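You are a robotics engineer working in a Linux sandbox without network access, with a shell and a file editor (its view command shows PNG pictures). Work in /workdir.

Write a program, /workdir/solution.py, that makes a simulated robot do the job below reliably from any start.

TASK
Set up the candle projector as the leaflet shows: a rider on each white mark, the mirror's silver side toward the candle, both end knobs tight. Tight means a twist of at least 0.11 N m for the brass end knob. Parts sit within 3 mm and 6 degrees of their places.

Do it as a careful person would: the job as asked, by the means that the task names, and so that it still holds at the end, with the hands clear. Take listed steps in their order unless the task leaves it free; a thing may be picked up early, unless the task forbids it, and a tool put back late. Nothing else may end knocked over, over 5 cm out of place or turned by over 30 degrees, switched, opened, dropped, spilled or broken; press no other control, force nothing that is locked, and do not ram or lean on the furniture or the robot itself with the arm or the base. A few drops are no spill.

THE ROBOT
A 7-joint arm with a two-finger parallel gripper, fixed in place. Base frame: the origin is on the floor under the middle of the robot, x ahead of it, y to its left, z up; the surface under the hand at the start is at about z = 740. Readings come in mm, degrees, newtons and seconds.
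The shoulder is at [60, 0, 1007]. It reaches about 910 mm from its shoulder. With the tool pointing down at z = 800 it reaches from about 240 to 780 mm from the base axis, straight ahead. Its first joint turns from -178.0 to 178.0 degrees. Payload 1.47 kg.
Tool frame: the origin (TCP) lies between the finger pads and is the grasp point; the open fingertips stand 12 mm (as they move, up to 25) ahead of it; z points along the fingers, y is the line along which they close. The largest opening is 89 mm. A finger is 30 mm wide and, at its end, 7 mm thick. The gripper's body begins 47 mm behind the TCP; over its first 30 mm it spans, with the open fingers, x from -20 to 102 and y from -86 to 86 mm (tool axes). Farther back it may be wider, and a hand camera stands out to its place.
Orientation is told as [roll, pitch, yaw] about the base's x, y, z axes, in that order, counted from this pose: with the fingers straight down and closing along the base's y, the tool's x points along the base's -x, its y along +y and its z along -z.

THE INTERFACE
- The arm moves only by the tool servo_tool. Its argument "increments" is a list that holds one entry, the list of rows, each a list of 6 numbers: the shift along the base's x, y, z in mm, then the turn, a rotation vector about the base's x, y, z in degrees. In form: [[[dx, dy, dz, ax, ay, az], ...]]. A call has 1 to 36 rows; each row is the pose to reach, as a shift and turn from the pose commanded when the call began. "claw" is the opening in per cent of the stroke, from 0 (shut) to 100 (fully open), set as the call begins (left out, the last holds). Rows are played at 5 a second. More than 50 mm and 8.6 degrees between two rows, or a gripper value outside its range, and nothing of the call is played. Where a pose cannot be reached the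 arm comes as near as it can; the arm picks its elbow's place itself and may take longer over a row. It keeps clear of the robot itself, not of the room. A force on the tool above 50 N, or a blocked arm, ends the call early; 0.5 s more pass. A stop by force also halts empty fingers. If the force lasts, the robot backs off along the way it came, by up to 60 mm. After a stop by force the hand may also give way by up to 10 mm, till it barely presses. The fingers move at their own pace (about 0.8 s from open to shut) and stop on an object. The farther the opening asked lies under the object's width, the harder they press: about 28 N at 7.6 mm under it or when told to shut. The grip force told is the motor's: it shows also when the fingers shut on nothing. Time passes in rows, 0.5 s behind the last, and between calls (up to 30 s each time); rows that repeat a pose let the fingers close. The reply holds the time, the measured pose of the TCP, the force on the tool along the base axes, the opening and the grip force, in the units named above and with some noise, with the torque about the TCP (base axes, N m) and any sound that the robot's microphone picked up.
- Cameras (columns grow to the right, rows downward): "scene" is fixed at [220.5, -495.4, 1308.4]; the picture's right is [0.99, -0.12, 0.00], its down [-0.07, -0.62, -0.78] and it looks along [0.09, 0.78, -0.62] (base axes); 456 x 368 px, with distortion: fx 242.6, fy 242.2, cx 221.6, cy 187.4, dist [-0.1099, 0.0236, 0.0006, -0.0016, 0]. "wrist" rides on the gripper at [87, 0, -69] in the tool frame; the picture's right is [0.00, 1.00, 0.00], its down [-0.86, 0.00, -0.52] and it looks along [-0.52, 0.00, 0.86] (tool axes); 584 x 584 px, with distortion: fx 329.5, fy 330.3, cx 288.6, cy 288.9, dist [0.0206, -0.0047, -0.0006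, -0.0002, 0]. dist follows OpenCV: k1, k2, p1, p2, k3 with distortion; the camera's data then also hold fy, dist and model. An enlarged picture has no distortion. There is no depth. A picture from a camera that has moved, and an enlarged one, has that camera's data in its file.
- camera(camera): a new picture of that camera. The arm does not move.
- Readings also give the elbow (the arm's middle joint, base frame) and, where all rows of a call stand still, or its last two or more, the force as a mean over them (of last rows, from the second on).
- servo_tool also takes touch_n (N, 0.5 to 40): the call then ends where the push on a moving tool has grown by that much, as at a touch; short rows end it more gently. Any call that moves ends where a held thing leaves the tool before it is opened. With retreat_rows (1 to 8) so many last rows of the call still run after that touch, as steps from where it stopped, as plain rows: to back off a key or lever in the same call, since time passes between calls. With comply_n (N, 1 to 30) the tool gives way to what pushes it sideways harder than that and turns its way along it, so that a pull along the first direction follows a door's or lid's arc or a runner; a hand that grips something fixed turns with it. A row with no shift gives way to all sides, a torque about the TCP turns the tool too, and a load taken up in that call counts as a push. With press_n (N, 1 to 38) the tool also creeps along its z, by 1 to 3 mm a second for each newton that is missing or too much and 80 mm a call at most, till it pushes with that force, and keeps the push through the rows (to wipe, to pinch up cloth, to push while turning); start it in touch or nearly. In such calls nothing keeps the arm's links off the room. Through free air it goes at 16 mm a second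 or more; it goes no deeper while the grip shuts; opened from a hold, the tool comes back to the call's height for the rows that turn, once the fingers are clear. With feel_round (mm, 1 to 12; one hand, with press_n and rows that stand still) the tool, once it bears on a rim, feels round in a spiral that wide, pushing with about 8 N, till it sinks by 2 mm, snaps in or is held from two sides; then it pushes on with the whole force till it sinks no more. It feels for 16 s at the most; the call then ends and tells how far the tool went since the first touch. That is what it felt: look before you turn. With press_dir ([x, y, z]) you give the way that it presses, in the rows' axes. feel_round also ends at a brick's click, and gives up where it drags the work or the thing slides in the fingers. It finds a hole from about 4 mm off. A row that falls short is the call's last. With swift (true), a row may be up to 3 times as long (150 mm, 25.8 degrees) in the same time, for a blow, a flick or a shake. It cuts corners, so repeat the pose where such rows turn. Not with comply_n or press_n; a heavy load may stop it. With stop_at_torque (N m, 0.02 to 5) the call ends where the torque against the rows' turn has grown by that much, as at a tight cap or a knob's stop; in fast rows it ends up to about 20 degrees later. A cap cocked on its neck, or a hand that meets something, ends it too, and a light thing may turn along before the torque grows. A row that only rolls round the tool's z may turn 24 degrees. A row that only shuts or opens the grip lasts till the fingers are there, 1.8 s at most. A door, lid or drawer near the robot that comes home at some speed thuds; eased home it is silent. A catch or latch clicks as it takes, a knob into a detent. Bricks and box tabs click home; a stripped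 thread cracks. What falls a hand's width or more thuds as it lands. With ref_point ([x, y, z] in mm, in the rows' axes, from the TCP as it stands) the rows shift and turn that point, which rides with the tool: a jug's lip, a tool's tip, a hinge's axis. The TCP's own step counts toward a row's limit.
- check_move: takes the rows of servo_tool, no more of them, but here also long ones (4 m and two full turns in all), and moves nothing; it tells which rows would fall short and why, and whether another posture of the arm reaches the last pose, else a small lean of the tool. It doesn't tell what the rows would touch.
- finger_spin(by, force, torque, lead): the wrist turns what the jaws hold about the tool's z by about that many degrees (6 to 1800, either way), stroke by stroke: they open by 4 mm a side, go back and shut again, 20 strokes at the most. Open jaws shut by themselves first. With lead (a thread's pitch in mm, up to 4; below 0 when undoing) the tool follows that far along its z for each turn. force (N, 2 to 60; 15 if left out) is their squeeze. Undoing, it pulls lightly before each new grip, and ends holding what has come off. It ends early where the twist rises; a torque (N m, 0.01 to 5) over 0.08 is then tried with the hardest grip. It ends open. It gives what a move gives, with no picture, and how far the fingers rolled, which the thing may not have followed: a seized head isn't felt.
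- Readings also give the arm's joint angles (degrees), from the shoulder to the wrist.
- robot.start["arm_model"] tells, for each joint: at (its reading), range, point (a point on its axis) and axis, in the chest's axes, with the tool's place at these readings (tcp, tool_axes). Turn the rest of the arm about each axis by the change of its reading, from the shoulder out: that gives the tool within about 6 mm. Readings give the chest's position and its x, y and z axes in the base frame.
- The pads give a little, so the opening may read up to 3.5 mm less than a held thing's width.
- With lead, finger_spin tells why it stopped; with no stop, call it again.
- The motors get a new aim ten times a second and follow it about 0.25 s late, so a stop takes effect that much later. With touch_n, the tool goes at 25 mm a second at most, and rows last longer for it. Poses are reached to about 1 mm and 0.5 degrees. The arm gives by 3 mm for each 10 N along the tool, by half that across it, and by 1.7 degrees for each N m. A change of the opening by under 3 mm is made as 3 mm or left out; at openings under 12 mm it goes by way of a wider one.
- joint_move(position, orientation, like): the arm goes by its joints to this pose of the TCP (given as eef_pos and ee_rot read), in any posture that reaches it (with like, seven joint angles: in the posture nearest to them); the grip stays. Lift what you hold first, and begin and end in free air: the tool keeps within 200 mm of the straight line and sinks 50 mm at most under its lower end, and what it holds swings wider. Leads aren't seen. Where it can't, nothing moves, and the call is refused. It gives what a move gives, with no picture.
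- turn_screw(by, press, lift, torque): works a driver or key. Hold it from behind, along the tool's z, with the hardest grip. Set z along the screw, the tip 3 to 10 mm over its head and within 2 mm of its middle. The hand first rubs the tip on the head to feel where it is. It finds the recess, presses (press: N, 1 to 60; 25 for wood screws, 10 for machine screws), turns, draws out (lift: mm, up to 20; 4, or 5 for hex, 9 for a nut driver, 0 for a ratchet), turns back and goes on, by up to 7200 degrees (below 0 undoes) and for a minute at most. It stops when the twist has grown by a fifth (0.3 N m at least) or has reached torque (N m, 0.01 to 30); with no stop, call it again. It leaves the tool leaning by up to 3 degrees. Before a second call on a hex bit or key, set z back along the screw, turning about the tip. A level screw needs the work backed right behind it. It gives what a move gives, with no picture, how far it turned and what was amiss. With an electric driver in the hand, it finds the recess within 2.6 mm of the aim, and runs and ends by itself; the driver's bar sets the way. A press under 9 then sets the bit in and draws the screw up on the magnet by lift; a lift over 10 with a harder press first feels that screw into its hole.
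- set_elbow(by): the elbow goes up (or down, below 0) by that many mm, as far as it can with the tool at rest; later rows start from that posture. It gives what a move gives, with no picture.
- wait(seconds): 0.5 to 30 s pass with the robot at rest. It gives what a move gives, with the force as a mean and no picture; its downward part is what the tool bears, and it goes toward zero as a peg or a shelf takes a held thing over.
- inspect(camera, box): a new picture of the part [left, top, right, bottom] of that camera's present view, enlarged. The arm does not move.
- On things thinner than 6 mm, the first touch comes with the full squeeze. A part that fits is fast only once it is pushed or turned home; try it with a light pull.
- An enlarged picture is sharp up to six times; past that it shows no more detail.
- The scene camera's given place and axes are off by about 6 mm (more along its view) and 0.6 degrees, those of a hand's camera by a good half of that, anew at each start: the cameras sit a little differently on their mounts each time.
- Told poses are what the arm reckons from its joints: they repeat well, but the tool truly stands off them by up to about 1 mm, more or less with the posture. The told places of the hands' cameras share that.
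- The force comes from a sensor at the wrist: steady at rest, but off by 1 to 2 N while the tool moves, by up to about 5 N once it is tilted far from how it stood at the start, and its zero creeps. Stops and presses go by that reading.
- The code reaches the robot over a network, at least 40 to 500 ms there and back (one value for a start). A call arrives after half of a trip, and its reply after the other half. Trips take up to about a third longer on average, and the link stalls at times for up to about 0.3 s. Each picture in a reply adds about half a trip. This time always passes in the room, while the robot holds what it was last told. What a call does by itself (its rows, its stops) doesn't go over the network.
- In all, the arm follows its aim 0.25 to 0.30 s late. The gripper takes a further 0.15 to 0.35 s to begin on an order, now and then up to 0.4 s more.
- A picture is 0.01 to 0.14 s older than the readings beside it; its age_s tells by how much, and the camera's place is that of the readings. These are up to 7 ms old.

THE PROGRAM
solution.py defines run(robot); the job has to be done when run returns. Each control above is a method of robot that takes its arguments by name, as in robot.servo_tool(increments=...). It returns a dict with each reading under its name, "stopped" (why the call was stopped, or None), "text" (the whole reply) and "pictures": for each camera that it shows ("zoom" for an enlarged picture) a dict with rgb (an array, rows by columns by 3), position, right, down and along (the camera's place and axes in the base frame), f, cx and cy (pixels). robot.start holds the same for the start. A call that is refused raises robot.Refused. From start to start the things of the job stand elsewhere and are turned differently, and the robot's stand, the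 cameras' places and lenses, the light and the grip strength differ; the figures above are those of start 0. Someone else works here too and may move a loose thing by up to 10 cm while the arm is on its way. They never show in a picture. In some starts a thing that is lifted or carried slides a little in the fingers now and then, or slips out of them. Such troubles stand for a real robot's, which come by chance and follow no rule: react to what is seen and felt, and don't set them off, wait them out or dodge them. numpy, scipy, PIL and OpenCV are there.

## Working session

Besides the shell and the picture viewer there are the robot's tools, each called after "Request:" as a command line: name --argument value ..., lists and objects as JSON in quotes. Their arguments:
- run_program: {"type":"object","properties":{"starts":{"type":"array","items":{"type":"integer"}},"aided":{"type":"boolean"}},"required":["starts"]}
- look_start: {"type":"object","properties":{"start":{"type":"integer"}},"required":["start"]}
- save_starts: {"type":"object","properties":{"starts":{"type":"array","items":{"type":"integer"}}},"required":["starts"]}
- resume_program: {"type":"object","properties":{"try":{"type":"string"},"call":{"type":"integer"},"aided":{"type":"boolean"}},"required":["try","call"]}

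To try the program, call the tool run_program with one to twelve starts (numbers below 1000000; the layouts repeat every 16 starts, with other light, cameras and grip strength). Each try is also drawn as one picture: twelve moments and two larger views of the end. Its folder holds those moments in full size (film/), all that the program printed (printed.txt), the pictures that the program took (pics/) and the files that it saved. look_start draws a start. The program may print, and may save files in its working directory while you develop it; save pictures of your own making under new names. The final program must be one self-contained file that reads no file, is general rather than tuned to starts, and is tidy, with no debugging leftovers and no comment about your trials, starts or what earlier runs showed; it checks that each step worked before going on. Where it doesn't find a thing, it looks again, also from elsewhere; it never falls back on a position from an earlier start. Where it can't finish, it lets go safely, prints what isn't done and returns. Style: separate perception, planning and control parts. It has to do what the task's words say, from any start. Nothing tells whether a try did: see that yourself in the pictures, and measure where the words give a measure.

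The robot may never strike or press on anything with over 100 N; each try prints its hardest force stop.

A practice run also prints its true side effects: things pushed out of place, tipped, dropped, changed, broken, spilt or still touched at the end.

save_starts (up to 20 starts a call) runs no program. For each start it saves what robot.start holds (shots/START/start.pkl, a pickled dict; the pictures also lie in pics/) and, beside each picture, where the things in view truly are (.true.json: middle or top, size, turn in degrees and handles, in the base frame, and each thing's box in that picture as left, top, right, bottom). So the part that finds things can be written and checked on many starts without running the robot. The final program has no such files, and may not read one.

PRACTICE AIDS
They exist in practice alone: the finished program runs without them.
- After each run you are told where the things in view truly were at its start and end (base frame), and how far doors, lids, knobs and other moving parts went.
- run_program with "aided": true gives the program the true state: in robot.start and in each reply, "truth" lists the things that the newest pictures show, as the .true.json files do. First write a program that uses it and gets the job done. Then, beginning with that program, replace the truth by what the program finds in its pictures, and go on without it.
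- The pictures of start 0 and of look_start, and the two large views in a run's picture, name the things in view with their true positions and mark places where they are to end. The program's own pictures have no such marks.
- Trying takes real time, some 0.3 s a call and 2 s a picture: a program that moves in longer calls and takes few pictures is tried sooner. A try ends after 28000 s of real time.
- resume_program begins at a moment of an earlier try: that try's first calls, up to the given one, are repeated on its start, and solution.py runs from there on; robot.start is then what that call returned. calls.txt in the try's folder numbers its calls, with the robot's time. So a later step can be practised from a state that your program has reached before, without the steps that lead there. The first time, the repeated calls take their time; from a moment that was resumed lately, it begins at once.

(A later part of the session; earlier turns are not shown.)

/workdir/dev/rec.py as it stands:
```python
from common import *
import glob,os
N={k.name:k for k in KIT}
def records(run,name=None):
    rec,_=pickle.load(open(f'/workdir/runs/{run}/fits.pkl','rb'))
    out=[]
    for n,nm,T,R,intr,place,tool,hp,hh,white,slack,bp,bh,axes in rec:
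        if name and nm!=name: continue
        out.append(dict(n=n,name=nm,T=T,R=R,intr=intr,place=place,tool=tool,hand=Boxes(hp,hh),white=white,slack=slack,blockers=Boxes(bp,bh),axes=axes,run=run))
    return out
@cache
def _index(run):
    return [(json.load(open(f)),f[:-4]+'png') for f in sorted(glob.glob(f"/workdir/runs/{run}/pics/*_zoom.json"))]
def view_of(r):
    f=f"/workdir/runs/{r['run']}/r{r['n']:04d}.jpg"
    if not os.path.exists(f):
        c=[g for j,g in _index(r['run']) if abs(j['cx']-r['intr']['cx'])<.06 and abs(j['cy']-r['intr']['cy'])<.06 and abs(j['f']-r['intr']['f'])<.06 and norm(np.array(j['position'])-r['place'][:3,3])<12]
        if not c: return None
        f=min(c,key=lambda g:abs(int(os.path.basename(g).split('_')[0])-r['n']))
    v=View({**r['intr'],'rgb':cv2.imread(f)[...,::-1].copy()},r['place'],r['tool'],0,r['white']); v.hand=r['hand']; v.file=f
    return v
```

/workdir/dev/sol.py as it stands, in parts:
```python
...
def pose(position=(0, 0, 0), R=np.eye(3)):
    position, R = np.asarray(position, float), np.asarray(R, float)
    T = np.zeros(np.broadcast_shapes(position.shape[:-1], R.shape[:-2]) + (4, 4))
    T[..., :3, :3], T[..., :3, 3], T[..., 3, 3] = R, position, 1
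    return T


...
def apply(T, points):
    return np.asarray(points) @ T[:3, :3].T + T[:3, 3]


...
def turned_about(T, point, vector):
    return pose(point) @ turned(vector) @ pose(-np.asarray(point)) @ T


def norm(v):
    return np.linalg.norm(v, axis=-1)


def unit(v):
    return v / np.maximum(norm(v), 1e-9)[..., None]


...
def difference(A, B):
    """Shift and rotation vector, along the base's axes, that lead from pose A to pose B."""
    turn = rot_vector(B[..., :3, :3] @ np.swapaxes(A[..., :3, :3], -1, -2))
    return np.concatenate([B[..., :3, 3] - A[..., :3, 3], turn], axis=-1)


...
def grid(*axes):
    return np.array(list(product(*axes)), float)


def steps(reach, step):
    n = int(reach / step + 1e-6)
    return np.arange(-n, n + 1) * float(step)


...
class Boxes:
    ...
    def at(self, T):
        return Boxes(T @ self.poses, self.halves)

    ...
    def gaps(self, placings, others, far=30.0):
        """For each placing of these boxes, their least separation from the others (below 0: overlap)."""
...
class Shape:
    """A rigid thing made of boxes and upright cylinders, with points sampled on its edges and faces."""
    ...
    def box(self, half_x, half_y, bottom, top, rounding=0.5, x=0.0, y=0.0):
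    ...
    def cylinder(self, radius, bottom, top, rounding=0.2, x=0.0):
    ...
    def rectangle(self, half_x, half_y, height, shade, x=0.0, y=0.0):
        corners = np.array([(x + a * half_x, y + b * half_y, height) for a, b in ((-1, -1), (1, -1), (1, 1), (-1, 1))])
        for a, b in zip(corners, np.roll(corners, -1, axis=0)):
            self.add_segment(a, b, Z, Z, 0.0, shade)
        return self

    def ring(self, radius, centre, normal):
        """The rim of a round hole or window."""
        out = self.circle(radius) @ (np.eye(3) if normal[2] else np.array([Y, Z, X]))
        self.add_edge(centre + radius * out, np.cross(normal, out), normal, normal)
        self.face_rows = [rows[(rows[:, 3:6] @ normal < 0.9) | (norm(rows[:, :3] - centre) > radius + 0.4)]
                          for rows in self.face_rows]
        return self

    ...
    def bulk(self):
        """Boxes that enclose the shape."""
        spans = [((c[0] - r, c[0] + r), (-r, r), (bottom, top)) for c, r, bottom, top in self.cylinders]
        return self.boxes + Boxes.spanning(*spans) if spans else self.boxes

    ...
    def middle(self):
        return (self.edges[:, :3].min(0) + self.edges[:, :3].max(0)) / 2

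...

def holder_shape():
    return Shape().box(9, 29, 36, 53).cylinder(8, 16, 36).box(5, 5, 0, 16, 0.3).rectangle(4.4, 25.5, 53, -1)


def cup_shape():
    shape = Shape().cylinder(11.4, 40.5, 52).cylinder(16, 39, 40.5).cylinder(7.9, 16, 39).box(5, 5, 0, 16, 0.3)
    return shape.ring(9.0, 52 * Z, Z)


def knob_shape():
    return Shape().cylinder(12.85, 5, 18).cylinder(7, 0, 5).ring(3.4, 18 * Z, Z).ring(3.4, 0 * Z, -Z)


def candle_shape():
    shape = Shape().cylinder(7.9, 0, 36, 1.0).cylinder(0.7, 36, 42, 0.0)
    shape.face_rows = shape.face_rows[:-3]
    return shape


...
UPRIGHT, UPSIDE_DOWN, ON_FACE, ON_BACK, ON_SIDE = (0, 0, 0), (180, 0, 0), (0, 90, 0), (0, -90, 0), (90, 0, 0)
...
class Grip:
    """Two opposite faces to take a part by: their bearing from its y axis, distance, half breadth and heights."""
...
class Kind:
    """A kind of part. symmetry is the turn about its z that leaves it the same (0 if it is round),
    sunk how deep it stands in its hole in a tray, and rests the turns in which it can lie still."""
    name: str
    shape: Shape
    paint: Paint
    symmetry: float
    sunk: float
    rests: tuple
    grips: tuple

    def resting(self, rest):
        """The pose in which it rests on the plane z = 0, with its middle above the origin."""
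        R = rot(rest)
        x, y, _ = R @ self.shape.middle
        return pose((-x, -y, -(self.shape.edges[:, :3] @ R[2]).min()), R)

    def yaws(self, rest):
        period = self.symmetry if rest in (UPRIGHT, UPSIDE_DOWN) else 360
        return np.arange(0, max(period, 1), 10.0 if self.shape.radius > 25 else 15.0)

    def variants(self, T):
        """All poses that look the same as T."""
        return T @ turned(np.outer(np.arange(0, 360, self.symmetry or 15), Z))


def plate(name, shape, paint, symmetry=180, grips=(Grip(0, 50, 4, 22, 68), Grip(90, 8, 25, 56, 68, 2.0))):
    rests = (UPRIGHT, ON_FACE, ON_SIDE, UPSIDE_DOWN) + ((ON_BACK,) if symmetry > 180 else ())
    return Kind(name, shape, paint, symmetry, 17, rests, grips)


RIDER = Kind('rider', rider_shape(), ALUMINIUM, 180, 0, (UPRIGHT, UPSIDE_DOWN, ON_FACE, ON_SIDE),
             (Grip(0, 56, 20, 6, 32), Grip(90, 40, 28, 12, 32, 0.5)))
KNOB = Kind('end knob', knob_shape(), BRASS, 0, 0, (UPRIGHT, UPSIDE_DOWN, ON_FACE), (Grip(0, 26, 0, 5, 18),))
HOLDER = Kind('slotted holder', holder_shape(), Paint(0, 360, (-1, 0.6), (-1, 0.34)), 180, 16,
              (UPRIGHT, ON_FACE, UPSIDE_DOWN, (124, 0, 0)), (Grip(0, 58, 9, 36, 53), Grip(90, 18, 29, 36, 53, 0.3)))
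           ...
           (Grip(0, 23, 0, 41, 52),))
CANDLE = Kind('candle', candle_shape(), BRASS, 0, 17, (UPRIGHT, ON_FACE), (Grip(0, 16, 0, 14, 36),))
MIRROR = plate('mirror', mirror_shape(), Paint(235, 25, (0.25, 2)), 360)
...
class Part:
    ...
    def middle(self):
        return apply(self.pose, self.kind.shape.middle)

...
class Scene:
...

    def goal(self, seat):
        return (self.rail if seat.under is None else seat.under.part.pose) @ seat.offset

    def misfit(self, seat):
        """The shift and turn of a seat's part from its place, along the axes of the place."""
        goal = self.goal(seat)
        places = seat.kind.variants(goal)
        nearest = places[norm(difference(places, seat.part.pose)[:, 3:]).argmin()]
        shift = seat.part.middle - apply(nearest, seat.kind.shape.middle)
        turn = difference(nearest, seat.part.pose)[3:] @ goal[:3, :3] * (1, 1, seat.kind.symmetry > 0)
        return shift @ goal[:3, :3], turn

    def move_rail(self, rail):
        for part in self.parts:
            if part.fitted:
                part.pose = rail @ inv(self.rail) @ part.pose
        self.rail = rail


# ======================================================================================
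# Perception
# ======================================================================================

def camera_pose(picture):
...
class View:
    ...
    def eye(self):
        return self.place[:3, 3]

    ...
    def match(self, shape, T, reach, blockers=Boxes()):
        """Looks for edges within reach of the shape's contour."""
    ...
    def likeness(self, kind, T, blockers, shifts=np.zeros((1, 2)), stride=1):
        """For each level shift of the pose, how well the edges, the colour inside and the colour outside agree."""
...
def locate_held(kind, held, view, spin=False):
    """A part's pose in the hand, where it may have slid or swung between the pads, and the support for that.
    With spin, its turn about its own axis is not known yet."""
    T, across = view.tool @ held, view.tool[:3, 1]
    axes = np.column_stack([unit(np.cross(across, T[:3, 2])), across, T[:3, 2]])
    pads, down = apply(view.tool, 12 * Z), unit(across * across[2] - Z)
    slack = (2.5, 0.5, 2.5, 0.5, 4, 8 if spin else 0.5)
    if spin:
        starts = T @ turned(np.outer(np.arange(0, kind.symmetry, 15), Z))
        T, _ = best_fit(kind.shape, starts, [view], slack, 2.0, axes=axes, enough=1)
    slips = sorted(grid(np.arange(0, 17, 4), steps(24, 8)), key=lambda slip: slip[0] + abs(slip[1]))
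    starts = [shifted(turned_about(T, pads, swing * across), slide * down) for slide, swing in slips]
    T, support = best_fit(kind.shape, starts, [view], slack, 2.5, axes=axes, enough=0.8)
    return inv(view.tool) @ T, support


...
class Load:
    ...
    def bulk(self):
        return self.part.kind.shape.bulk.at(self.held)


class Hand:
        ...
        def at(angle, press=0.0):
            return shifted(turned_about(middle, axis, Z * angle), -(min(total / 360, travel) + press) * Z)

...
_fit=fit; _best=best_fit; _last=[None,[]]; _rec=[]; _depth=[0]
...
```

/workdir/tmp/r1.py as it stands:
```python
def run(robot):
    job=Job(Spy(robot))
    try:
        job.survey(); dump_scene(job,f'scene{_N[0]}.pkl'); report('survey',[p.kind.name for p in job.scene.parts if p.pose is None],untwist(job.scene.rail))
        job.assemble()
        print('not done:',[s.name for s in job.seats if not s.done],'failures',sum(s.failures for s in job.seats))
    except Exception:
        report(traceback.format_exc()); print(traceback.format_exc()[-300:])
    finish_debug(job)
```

View /workdir/tmp/m.png

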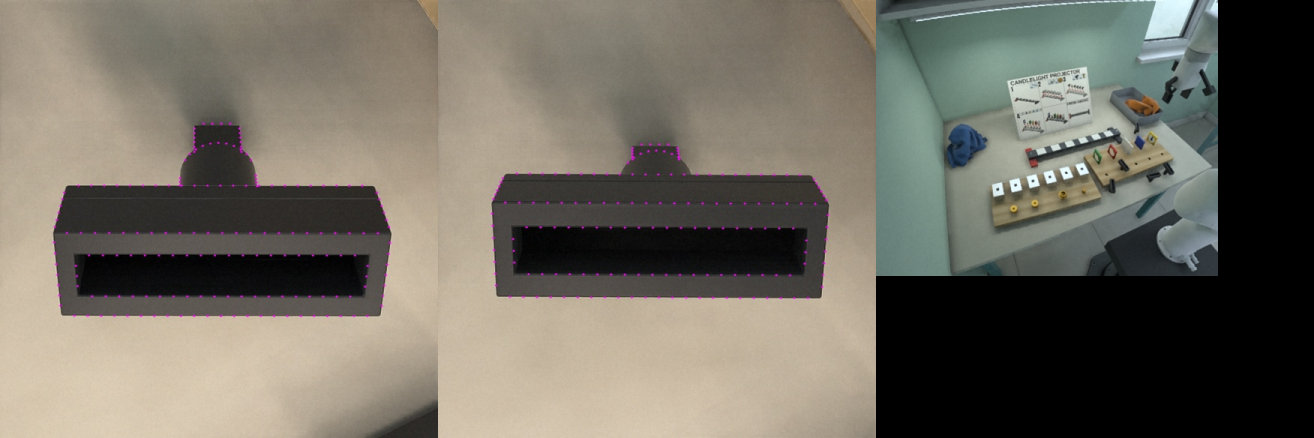

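```bash
cd /workdir; grep -E "^(26[7-9]|27[0-2]|43[7-9]|44[0-2]) " runs/022_start6/arm.txt | cut -c1-420; for s in 021_start0 021_start2 022_start{1,3,4,5,6,7,8,9}; do echo $s $(awk '/fit/ && !/rail/' runs/$s/log.txt | python3 -c "
import sys,re
for l in sys.stdin:
    m=re.match(r'\[(\d+) .*fit (.*) (\d\.\d\d) \[(.*)\]',l); v=[float(x) for x in m[4].split()]
    if max(map(abs,v[:3]))>2.2 or max(map(abs,v[3:5]))>2.5 or float(m[3])<0.7: print('|',m[1],m[2][:9],m[3],[round(x,1) for x in v],end='')
"); done
```

```text
267 servo (4, [-0.9, 0.1, -25.3, 0.2, 0.2, 0.1]) {'touch_n': 4.0} [186.5, 561.7, 825.5] [0.2, -0.3, 136.9] F [-0.2, 0.5, 0.8] T [-0.11, -0.02, 0.02] w 68.9 q [76, 29, 2, 101, -1, 49, 121] 
268 servo (11, [-0.2, 0.1, -30.0, 0.0, 0.0, 0.0]) {'touch_n': 3.0} [185.7, 561.3, 794.9] [0.2, -0.2, 136.9] F [-0.3, 0.4, 0.9] T [-0.1, -0.04, 0.01] w 68.9 q [76, 32, 2, 102, -1, 46, 121] 
269 servo (2, [0.0, 0.0, 0.0, 0.0, 0.0, 0.0]) {'claw': 0.0} [185.7, 561.4, 795.3] [0.2, -0.3, 136.9] F [-0.1, 0.2, 0.9] T [-0.09, -0.02, 0.01] w 55.9 q [76, 32, 2, 102, -1, 46, 121] 
270 servo (6, [0.0, 0.0, 30.0, 0.0, -0.0, -0.0])  [186.2, 562.4, 825.5] [0.1, -0.3, 136.9] F [-0.3, 0.4, 0.5] T [-0.1, -0.04, 0.01] w 45.6 q [76, 29, 2, 101, -1, 49, 121] ['stopped in row 6: the held thing left the tool; the commanded pose is now the measured one']
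271 wait  {'seconds': 1.0} [186.2, 562.5, 825.3] [0.1, -0.3, 136.9] F [-0.3, 0.3, 0.5] T [-0.08, -0.03, 0.01] w 0.0 q [76, 29, 2, 101, -1, 49, 121] 
272 servo (1, [0.0, 0.0, 30.8, 0.0, 0.0, 0.0])  [185.9, 561.8, 833.3] [0.2, -0.3, 136.9] F [-0.2, 0.7, 0.6] T [-0.14, -0.03, 0.01] w 0.0 q [76, 29, 2, 101, -1, 50, 121] ['stopped in row 1: the held thing left the tool; the commanded pose is now the measured one']
437 servo (4, [0.3, 0.5, -24.7, -0.2, 0.0, -0.0]) {'touch_n': 4.0} [94.7, 529.8, 845.8] [0.0, -0.1, -40.0] F [0.6, 0.6, 1.2] T [-0.12, 0.11, 0.01] w 35.5 q [84, 20, 3, 112, -1, 48, -53] 
438 servo (10, [0.0, -0.0, -30.0, -0.0, -0.0, -0.0]) {'touch_n': 3.0} [94.7, 529.5, 815.7] [0.0, -0.2, -40.0] F [0.4, 0.7, 1.0] T [-0.13, 0.08, 0.02] w 35.5 q [84, 23, 3, 113, -2, 44, -52] 
439 servo (2, [0.0, 0.0, 0.0, 0.0, -0.0, -0.0]) {'claw': 0.0} [94.7, 529.5, 816.0] [0.0, -0.2, -40.0] F [0.4, 0.6, 1.4] T [-0.14, 0.1, 0.02] w 21.9 q [84, 23, 3, 113, -2, 44, -52] 
440 servo (6, [0.0, 0.0, 30.0, 0.0, -0.0, -0.0])  [94.0, 529.7, 844.8] [0.0, -0.1, -40.0] F [0.4, 0.7, 1.0] T [-0.13, 0.08, 0.01] w 0.0 q [83, 20, 3, 112, -2, 48, -52] ['stopped in row 6: the held thing left the tool; the commanded pose is now the measured one']
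441 wait  {'seconds': 1.0} [94.0, 529.6, 844.8] [0.0, -0.2, -40.0] F [0.5, 0.7, 0.8] T [-0.13, 0.09, 0.01] w 0.0 q [83, 20, 3, 112, -2, 48, -52] 
442 servo (1, [0.0, 0.0, 6.7, 0.0, 0.0, 0.0])  [94.1, 529.7, 851.4] [0.0, -0.2, -40.0] F [0.4, 0.7, 1.0] T [-0.14, 0.07, 0.02] w 0.0 q [83, 19, 4, 112, -2, 49, -52] 
021_start0 | 448 slotted h 0.97 [-3.8, -0.2, -0.3, -0.1, 0.1, -0.0]| 546 candle 0.82 [2.3, 0.2, -2.9, -0.0, 1.4, 0.0]
021_start2 | 320 rider 0.92 [0.1, 0.0, -5.2, 0.1, -0.5, -0.0]| 334 rider 0.05 [0.2, -0.4, 0.0, -0.0, -0.0, -0.9]| 574 mirror 0.99 [-0.4, 0.1, -3.7, -0.0, 0.6, 0.0]
022_start1 | 361 rider 0.09 [1.6, 0.2, 0.0, -0.0, 0.0, -0.0]| 564 candle 0.81 [-0.8, 0.1, 0.1, 0.0, 5.7, 0.0]| 567 candle 0.93 [2.1, -0.0, -0.9, -0.0, -3.8, -0.0]
022_start3
022_start4 | 81 end knob 0.99 [-0.8, 0.2, -2.5, -0.0, 0.7, -0.0]| 294 rider 0.93 [-0.1, 0.1, -5.1, 0.0, 0.4, -0.0]| 575 green con 0.97 [-0.1, 0.0, -5.3, -0.0, -0.2, 0.0]
022_start5 | 267 rider 0.85 [-0.6, 0.2, -2.9, -0.1, 1.6, 0.1]| 284 rider 0.21 [5.8, -0.1, 0.0, -0.0, 0.1, 4.6]| 484 slotted h 0.91 [1.2, 0.2, -1.8, -0.0, -4.1, -0.0]| 673 white scr 0.98 [-4.0, 0.2, -0.1, -0.3, -0.0, 0.1]
022_start6 | 370 rider 0.90 [-0.4, 0.1, -15.8, -0.1, -0.0, 0.1]| 377 rider 0.92 [-0.0, 0.0, -2.7, 0.1, -0.2, -0.1]| 585 mirror 0.93 [-0.2, 0.0, -6.8, 0.0, 0.0, -0.0]| 611 candle 0.91 [1.7, -0.0, -0.8, -0.0, -4.3, -0.0]| 623 candle 0.87 [0.4, 2.2, -0.8, -0.1, -0.0, 0.0]
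022_start7
022_start8 | 845 white scr 0.68 [-0.2, 0.3, 0.2, -0.0, 0.4, 0.1]
022_start9 | 479 slotted h 0.93 [1.6, 0.2, -5.1, 0.0, -6.0, -0.1]| 523 mirror 0.96 [-0.2, -0.0, -5.8, -0.0, 0.7, -0.0]| 544 candle 0.87 [-0.7, 0.0, -0.1, 0.0, 5.2, 0.0]| 547 candle 0.90 [2.4, -0.0, -1.1, 0.0, -3.4, 0.0]| 660 white scr 0.94 [-2.8, -0.4, -0.2, -0.3, 0.0, -0.2]| 670 white scr 0.83 [-0.1, 0.0, -4.3, 0.0, -0.1, -0.1]
```

```bash
cd /workdir; cp -r src tmp/src_022; python3 - <<'E'
import re
def sub(f,a,b,n=1):
    s=open(f).read(); assert s.count(a)>=1,(f,a); open(f,'w').write(s.replace(a,b) if n==0 else s.replace(a,b,n))
f='src/b_models.py'
sub(f,"""    return Shape().box(9, 29, 36, 53).cylinder(8, 16, 36).box(5, 5, 0, 16, 0.3).rectangle(4.4, 25.5, 53, -1)
""","""    return peg_shape().cylinder(8, 16, 36).box(9, 29, 36, 53).rectangle(4.3, 25.5, 53, -1)
""")
sub(f,"def holder_shape():","""def peg_shape():
    return Shape().box(3.5, 3.5, 0, 1.5, 0.1).box(5, 5, 1.5, 16, 0.1)


def holder_shape():""")
sub(f,"""    shape = Shape().cylinder(11.4, 40.5, 52).cylinder(16, 39, 40.5).cylinder(7.9, 16, 39).box(5, 5, 0, 16, 0.3)
    return shape.ring(9.0, 52 * Z, Z)
""","""    return peg_shape().cylinder(8, 16, 39).cylinder(16, 39, 40).cylinder(11.5, 40, 52).ring(9.2, 52 * Z, Z)
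""")
sub(f,".ring(3.4, 18 * Z, Z).ring(3.4, 0 * Z, -Z)",".ring(3.7, 18 * Z, Z).ring(3.7, 0 * Z, -Z)")
sub(f,"cylinder(7.9, 0, 36, 1.0).cylinder(0.7, 36, 42, 0.0)","cylinder(7.9, 0, 36.2, 2.2).cylinder(0.7, 36.2, 42, 0.0)")
sub(f,'''    sunk how deep it stands in its hole in a tray, and rests the turns in which it can lie still."""''','''    sunk how deep it stands in its hole in a tray, rests the turns in which it can lie still,
    and twins the half turns that leave it nearly the same."""''')
sub(f,"""    grips: tuple

""","""    grips: tuple
    twins: tuple = ()

""")
sub(f,"""self.symmetry or 15), Z))

""","""self.symmetry or 15), Z))

    def nearest(self, T, like):
        \"\"\"The variant of T that is turned most like another pose.\"\"\"
        variants = self.variants(T)
        return variants[norm(difference(variants, like)[:, 3:]).argmin()]


def half_turns(height, *axes):
    return tuple(turned_about(pose(), height * Z, 180 * axis) for axis in axes)

""")
sub(f,"""    rests = (UPRIGHT, ON_FACE, ON_SIDE, UPSIDE_DOWN) + ((ON_BACK,) if symmetry > 180 else ())
    return Kind(name, shape, paint, symmetry, 17, rests, grips)
""","""    rests, twins = (UPRIGHT, ON_FACE, ON_SIDE, UPSIDE_DOWN), half_turns(shape.middle[2], X)
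    if symmetry > 180:
        rests, twins = rests + (ON_BACK,), half_turns(shape.middle[2], X, Y, Z)
    return Kind(name, shape, paint, symmetry, 17, rests, grips, twins)
""")
sub(f,"(Grip(0, 26, 0, 5, 18),))","(Grip(0, 26, 0, 5, 18),),\n            half_turns(9, X))")
sub(f,"(Grip(0, 16, 0, 14, 36),))","(Grip(0, 16, 0, 14, 36),), half_turns(18, X))")
s=open(f).read()
i=s.index("    def goal(self, seat):"); j=s.index("    def move_rail")
s=s[:i]+'''    def goal(self, seat):
        """The pose for a seat's part, with its x toward the black foot."""
        if seat.under is None:
            return self.rail @ seat.offset
        return seat.under.kind.nearest(seat.under.part.pose, self.rail) @ seat.offset

    def misfit(self, seat):
        """The shift and turn of a seat's part from its place, along the axes of the place."""
        goal, kind = self.goal(seat), seat.kind
        place = kind.nearest(goal, seat.part.pose)
        shift = seat.part.middle - apply(place, kind.shape.middle)
        turn = difference(place, seat.part.pose)[3:] @ goal[:3, :3] * (1, 1, kind.symmetry >= 180)
        return shift @ goal[:3, :3], turn

    def in_the_way(self, part, T):
        """The highest loose part that lies on this one, if this one is at T."""
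        lifted, height = pose(np.outer((3, 12, 25), Z)) @ T, apply(T, part.kind.shape.middle)[2]
        others = [p for p in self.parts if p is not part and p.pose is not None and not p.fitted]
        above = [p for p in others if (T is not part.pose or p.middle[2] > height + 3)
                 and part.kind.shape.bulk.gaps(lifted, p.kind.shape.bulk.at(p.pose)).min() < -2]
        return max(above, key=lambda p: p.middle[2], default=None)

'''+s[j:]
open(f,'w').write(s)

f='src/c_perception.py'
sub(f,"grid(np.arange(0, 17, 4), steps(24, 8))","grid(np.arange(0, 25, 4), steps(24, 8))")
E
./build.sh tmp/dbg.py tmp/r1.py; cat > dev/t7.py <<'E'
from rec import *
import sol
def score(kind,T,v,r):
    T,s=sol._fit(kind.shape,T,[v],(3,3,3,1,1,4),3.0,r['blockers'])
    L=v.likeness(kind,T,r['blockers']); 
    return (s,)+(tuple(L[0,1:]) if L is not None else (0,0))
for name in sys.argv[1:]:
  kind=N[name]
  for run in ['021_start0','021_start2']+[f'022_start{s}' for s in (1,3,4,5,6,7,8,9)]:
    for r in records(run,name):
        if r['slack'][1]==0.5 or r['slack'][0]==2: continue
        v=view_of(r)
        if v is None: continue
        S=np.array([score(kind,r['R']@t,v,r) for t in (np.eye(4),)+kind.twins]); m=S[:,0]*S[:,1]*(.6+.4*S[:,2])
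        if m[0]-m[1:].max()<0.2: print(name,run,r['n'],S[0],m,S[1+m[1:].argmax()], round(abs(unit(v.eye-apply(r['R'],40*Z))@r['R'][:3,0]),2))
E
cd dev; export OMP_NUM_THREADS=1 OPENBLAS_NUM_THREADS=1; python3 t7.py mirror candle 'end knob' 'arrow slide' 'white screen' 'red objective' | cut -c1-140
```

```text
mirror 021_start0 516 [1. 1. 1.] [1.   1.   0.53 0.81] [1. 1. 1.] 0.51
mirror 021_start0 535 [1. 1. 1.] [1.   1.   0.53 0.82] [1. 1. 1.] 0.53
mirror 021_start2 568 [1. 1. 1.] [1.   0.68 1.   1.  ] [1. 1. 1.] 0.21
mirror 021_start2 586 [1. 1. 1.] [1.   0.62 1.   1.  ] [1. 1. 1.] 0.21
mirror 021_start2 604 [0.99 1.   1.  ] [0.99 0.82 1.   1.  ] [1. 1. 1.] 0.22
mirror 022_start3 522 [1. 1. 1.] [1.   0.65 1.   1.  ] [1. 1. 1.] 0.22
mirror 022_start3 540 [0.99 1.   1.  ] [0.99 0.82 0.99 0.99] [0.99 1.   1.  ] 0.23
mirror 022_start6 574 [1. 1. 1.] [1.   1.   0.66 0.87] [1. 1. 1.] 0.23
mirror 022_start6 595 [0.99 1.   1.  ] [0.99 0.99 0.65 0.79] [0.99 1.   1.  ] 0.24
mirror 022_start7 525 [0.99 1.   1.  ] [0.99 0.99 0.52 0.8 ] [0.99 1.   1.  ] 0.53
mirror 022_start7 546 [1. 1. 1.] [1.   1.   0.53 0.81] [1. 1. 1.] 0.55
candle 021_start0 540 [1.   0.82 1.  ] [0.82 0.84] [1.   0.84 1.  ] 0.45
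candle 021_start0 561 [1.   1.   0.65] [0.86 0.88] [1.   1.   0.71] 0.51
candle 021_start2 610 [0.97 0.94 1.  ] [0.91 0.89] [0.94 0.95 1.  ] 0.7
candle 021_start2 628 [0.92 0.97 0.89] [0.85 0.85] [1.   0.9  0.88] 0.73
candle 022_start1 558 [1.   0.84 1.  ] [0.84 0.86] [1.   0.86 1.  ] 0.56
candle 022_start1 578 [1.  1.  0.9] [0.96 0.93] [1.   0.96 0.9 ] 0.61
candle 022_start3 546 [1. 1. 1.] [1. 1.] [1. 1. 1.] 0.25
candle 022_start3 564 [1.   1.   0.33] [0.73 0.73] [1.   1.   0.33] 0.26
candle 022_start4 542 [0.95 0.97 1.  ] [0.92 0.8 ] [0.92 0.86 1.  ] 0.66
candle 022_start4 561 [1.   1.   0.89] [0.95 0.91] [0.97 0.99 0.88] 0.7
candle 022_start5 578 [0.98 1.   1.  ] [0.98 1.  ] [1. 1. 1.] 0.53
candle 022_start5 598 [1.   1.   0.74] [0.9  0.89] [0.99 1.   0.76] 0.54
candle 022_start6 601 [0.92 0.94 1.  ] [0.87 0.81] [0.89 0.91 1.  ] 0.92
candle 022_start6 623 [0.95 0.94 0.96] [0.88 0.84] [0.97 0.89 0.95] 0.9
candle 022_start7 552 [0.96 0.82 1.  ] [0.79 0.82] [0.95 0.86 1.  ] 0.55
candle 022_start7 570 [1.   1.   0.76] [0.9  0.92] [1.   1.   0.79] 0.58
candle 022_start8 743 [0.9  0.94 1.  ] [0.85 0.77] [0.87 0.89 1.  ] 0.67
candle 022_start8 762 [0.98 1.   0.87] [0.93 0.9 ] [0.95 1.   0.88] 0.69
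candle 022_start9 538 [0.99 0.82 1.  ] [0.81 0.88] [0.98 0.9  1.  ] 0.56
candle 022_start9 585 [1.   1.   0.84] [0.94 0.92] [1.   0.98 0.85] 0.62
end knob 021_start0 90 [1.   0.34 1.  ] [0.34 0.15] [0.62 0.25 1.  ] 0.61
end knob 021_start0 94 [1.   0.27 1.  ] [0.27 0.12] [0.61 0.2  1.  ] 0.62
end knob 022_start1 177 [1.   0.31 1.  ] [0.31 0.17] [0.59 0.28 1.  ] 0.6
end knob 022_start1 236 [1.   0.32 1.  ] [0.32 0.17] [0.61 0.28 1.  ] 0.51
end knob 022_start3 239 [1.   0.33 1.  ] [0.33 0.17] [0.6  0.28 1.  ] 0.5
end knob 022_start5 171 [0.98 0.31 1.  ] [0.31 0.16] [0.6  0.27 1.  ] 0.59
end knob 022_start6 237 [0.99 0.33 1.  ] [0.33 0.16] [0.61 0.26 1.  ] 0.51
end knob 022_start7 155 [1.   0.34 1.  ] [0.34 0.16] [0.62 0.26 1.  ] 0.6
end knob 022_start7 235 [0.99 0.33 1.  ] [0.33 0.16] [0.61 0.27 1.  ] 0.5
end knob 022_start8 94 [1.   0.27 1.  ] [0.27 0.12] [0.62 0.2  1.  ] 0.62
end knob 022_start8 235 [0.99 0.33 1.  ] [0.33 0.16] [0.62 0.26 1.  ] 0.5
end knob 022_start9 171 [0.99 0.31 1.  ] [0.31 0.15] [0.59 0.25 1.  ] 0.61
red objective 021_start2 684 [1. 1. 1.] [1. 1.] [1. 1. 1.] 0.04
red objective 021_start2 703 [1. 1. 1.] [1. 1.] [1. 1. 1.] 0.05
```

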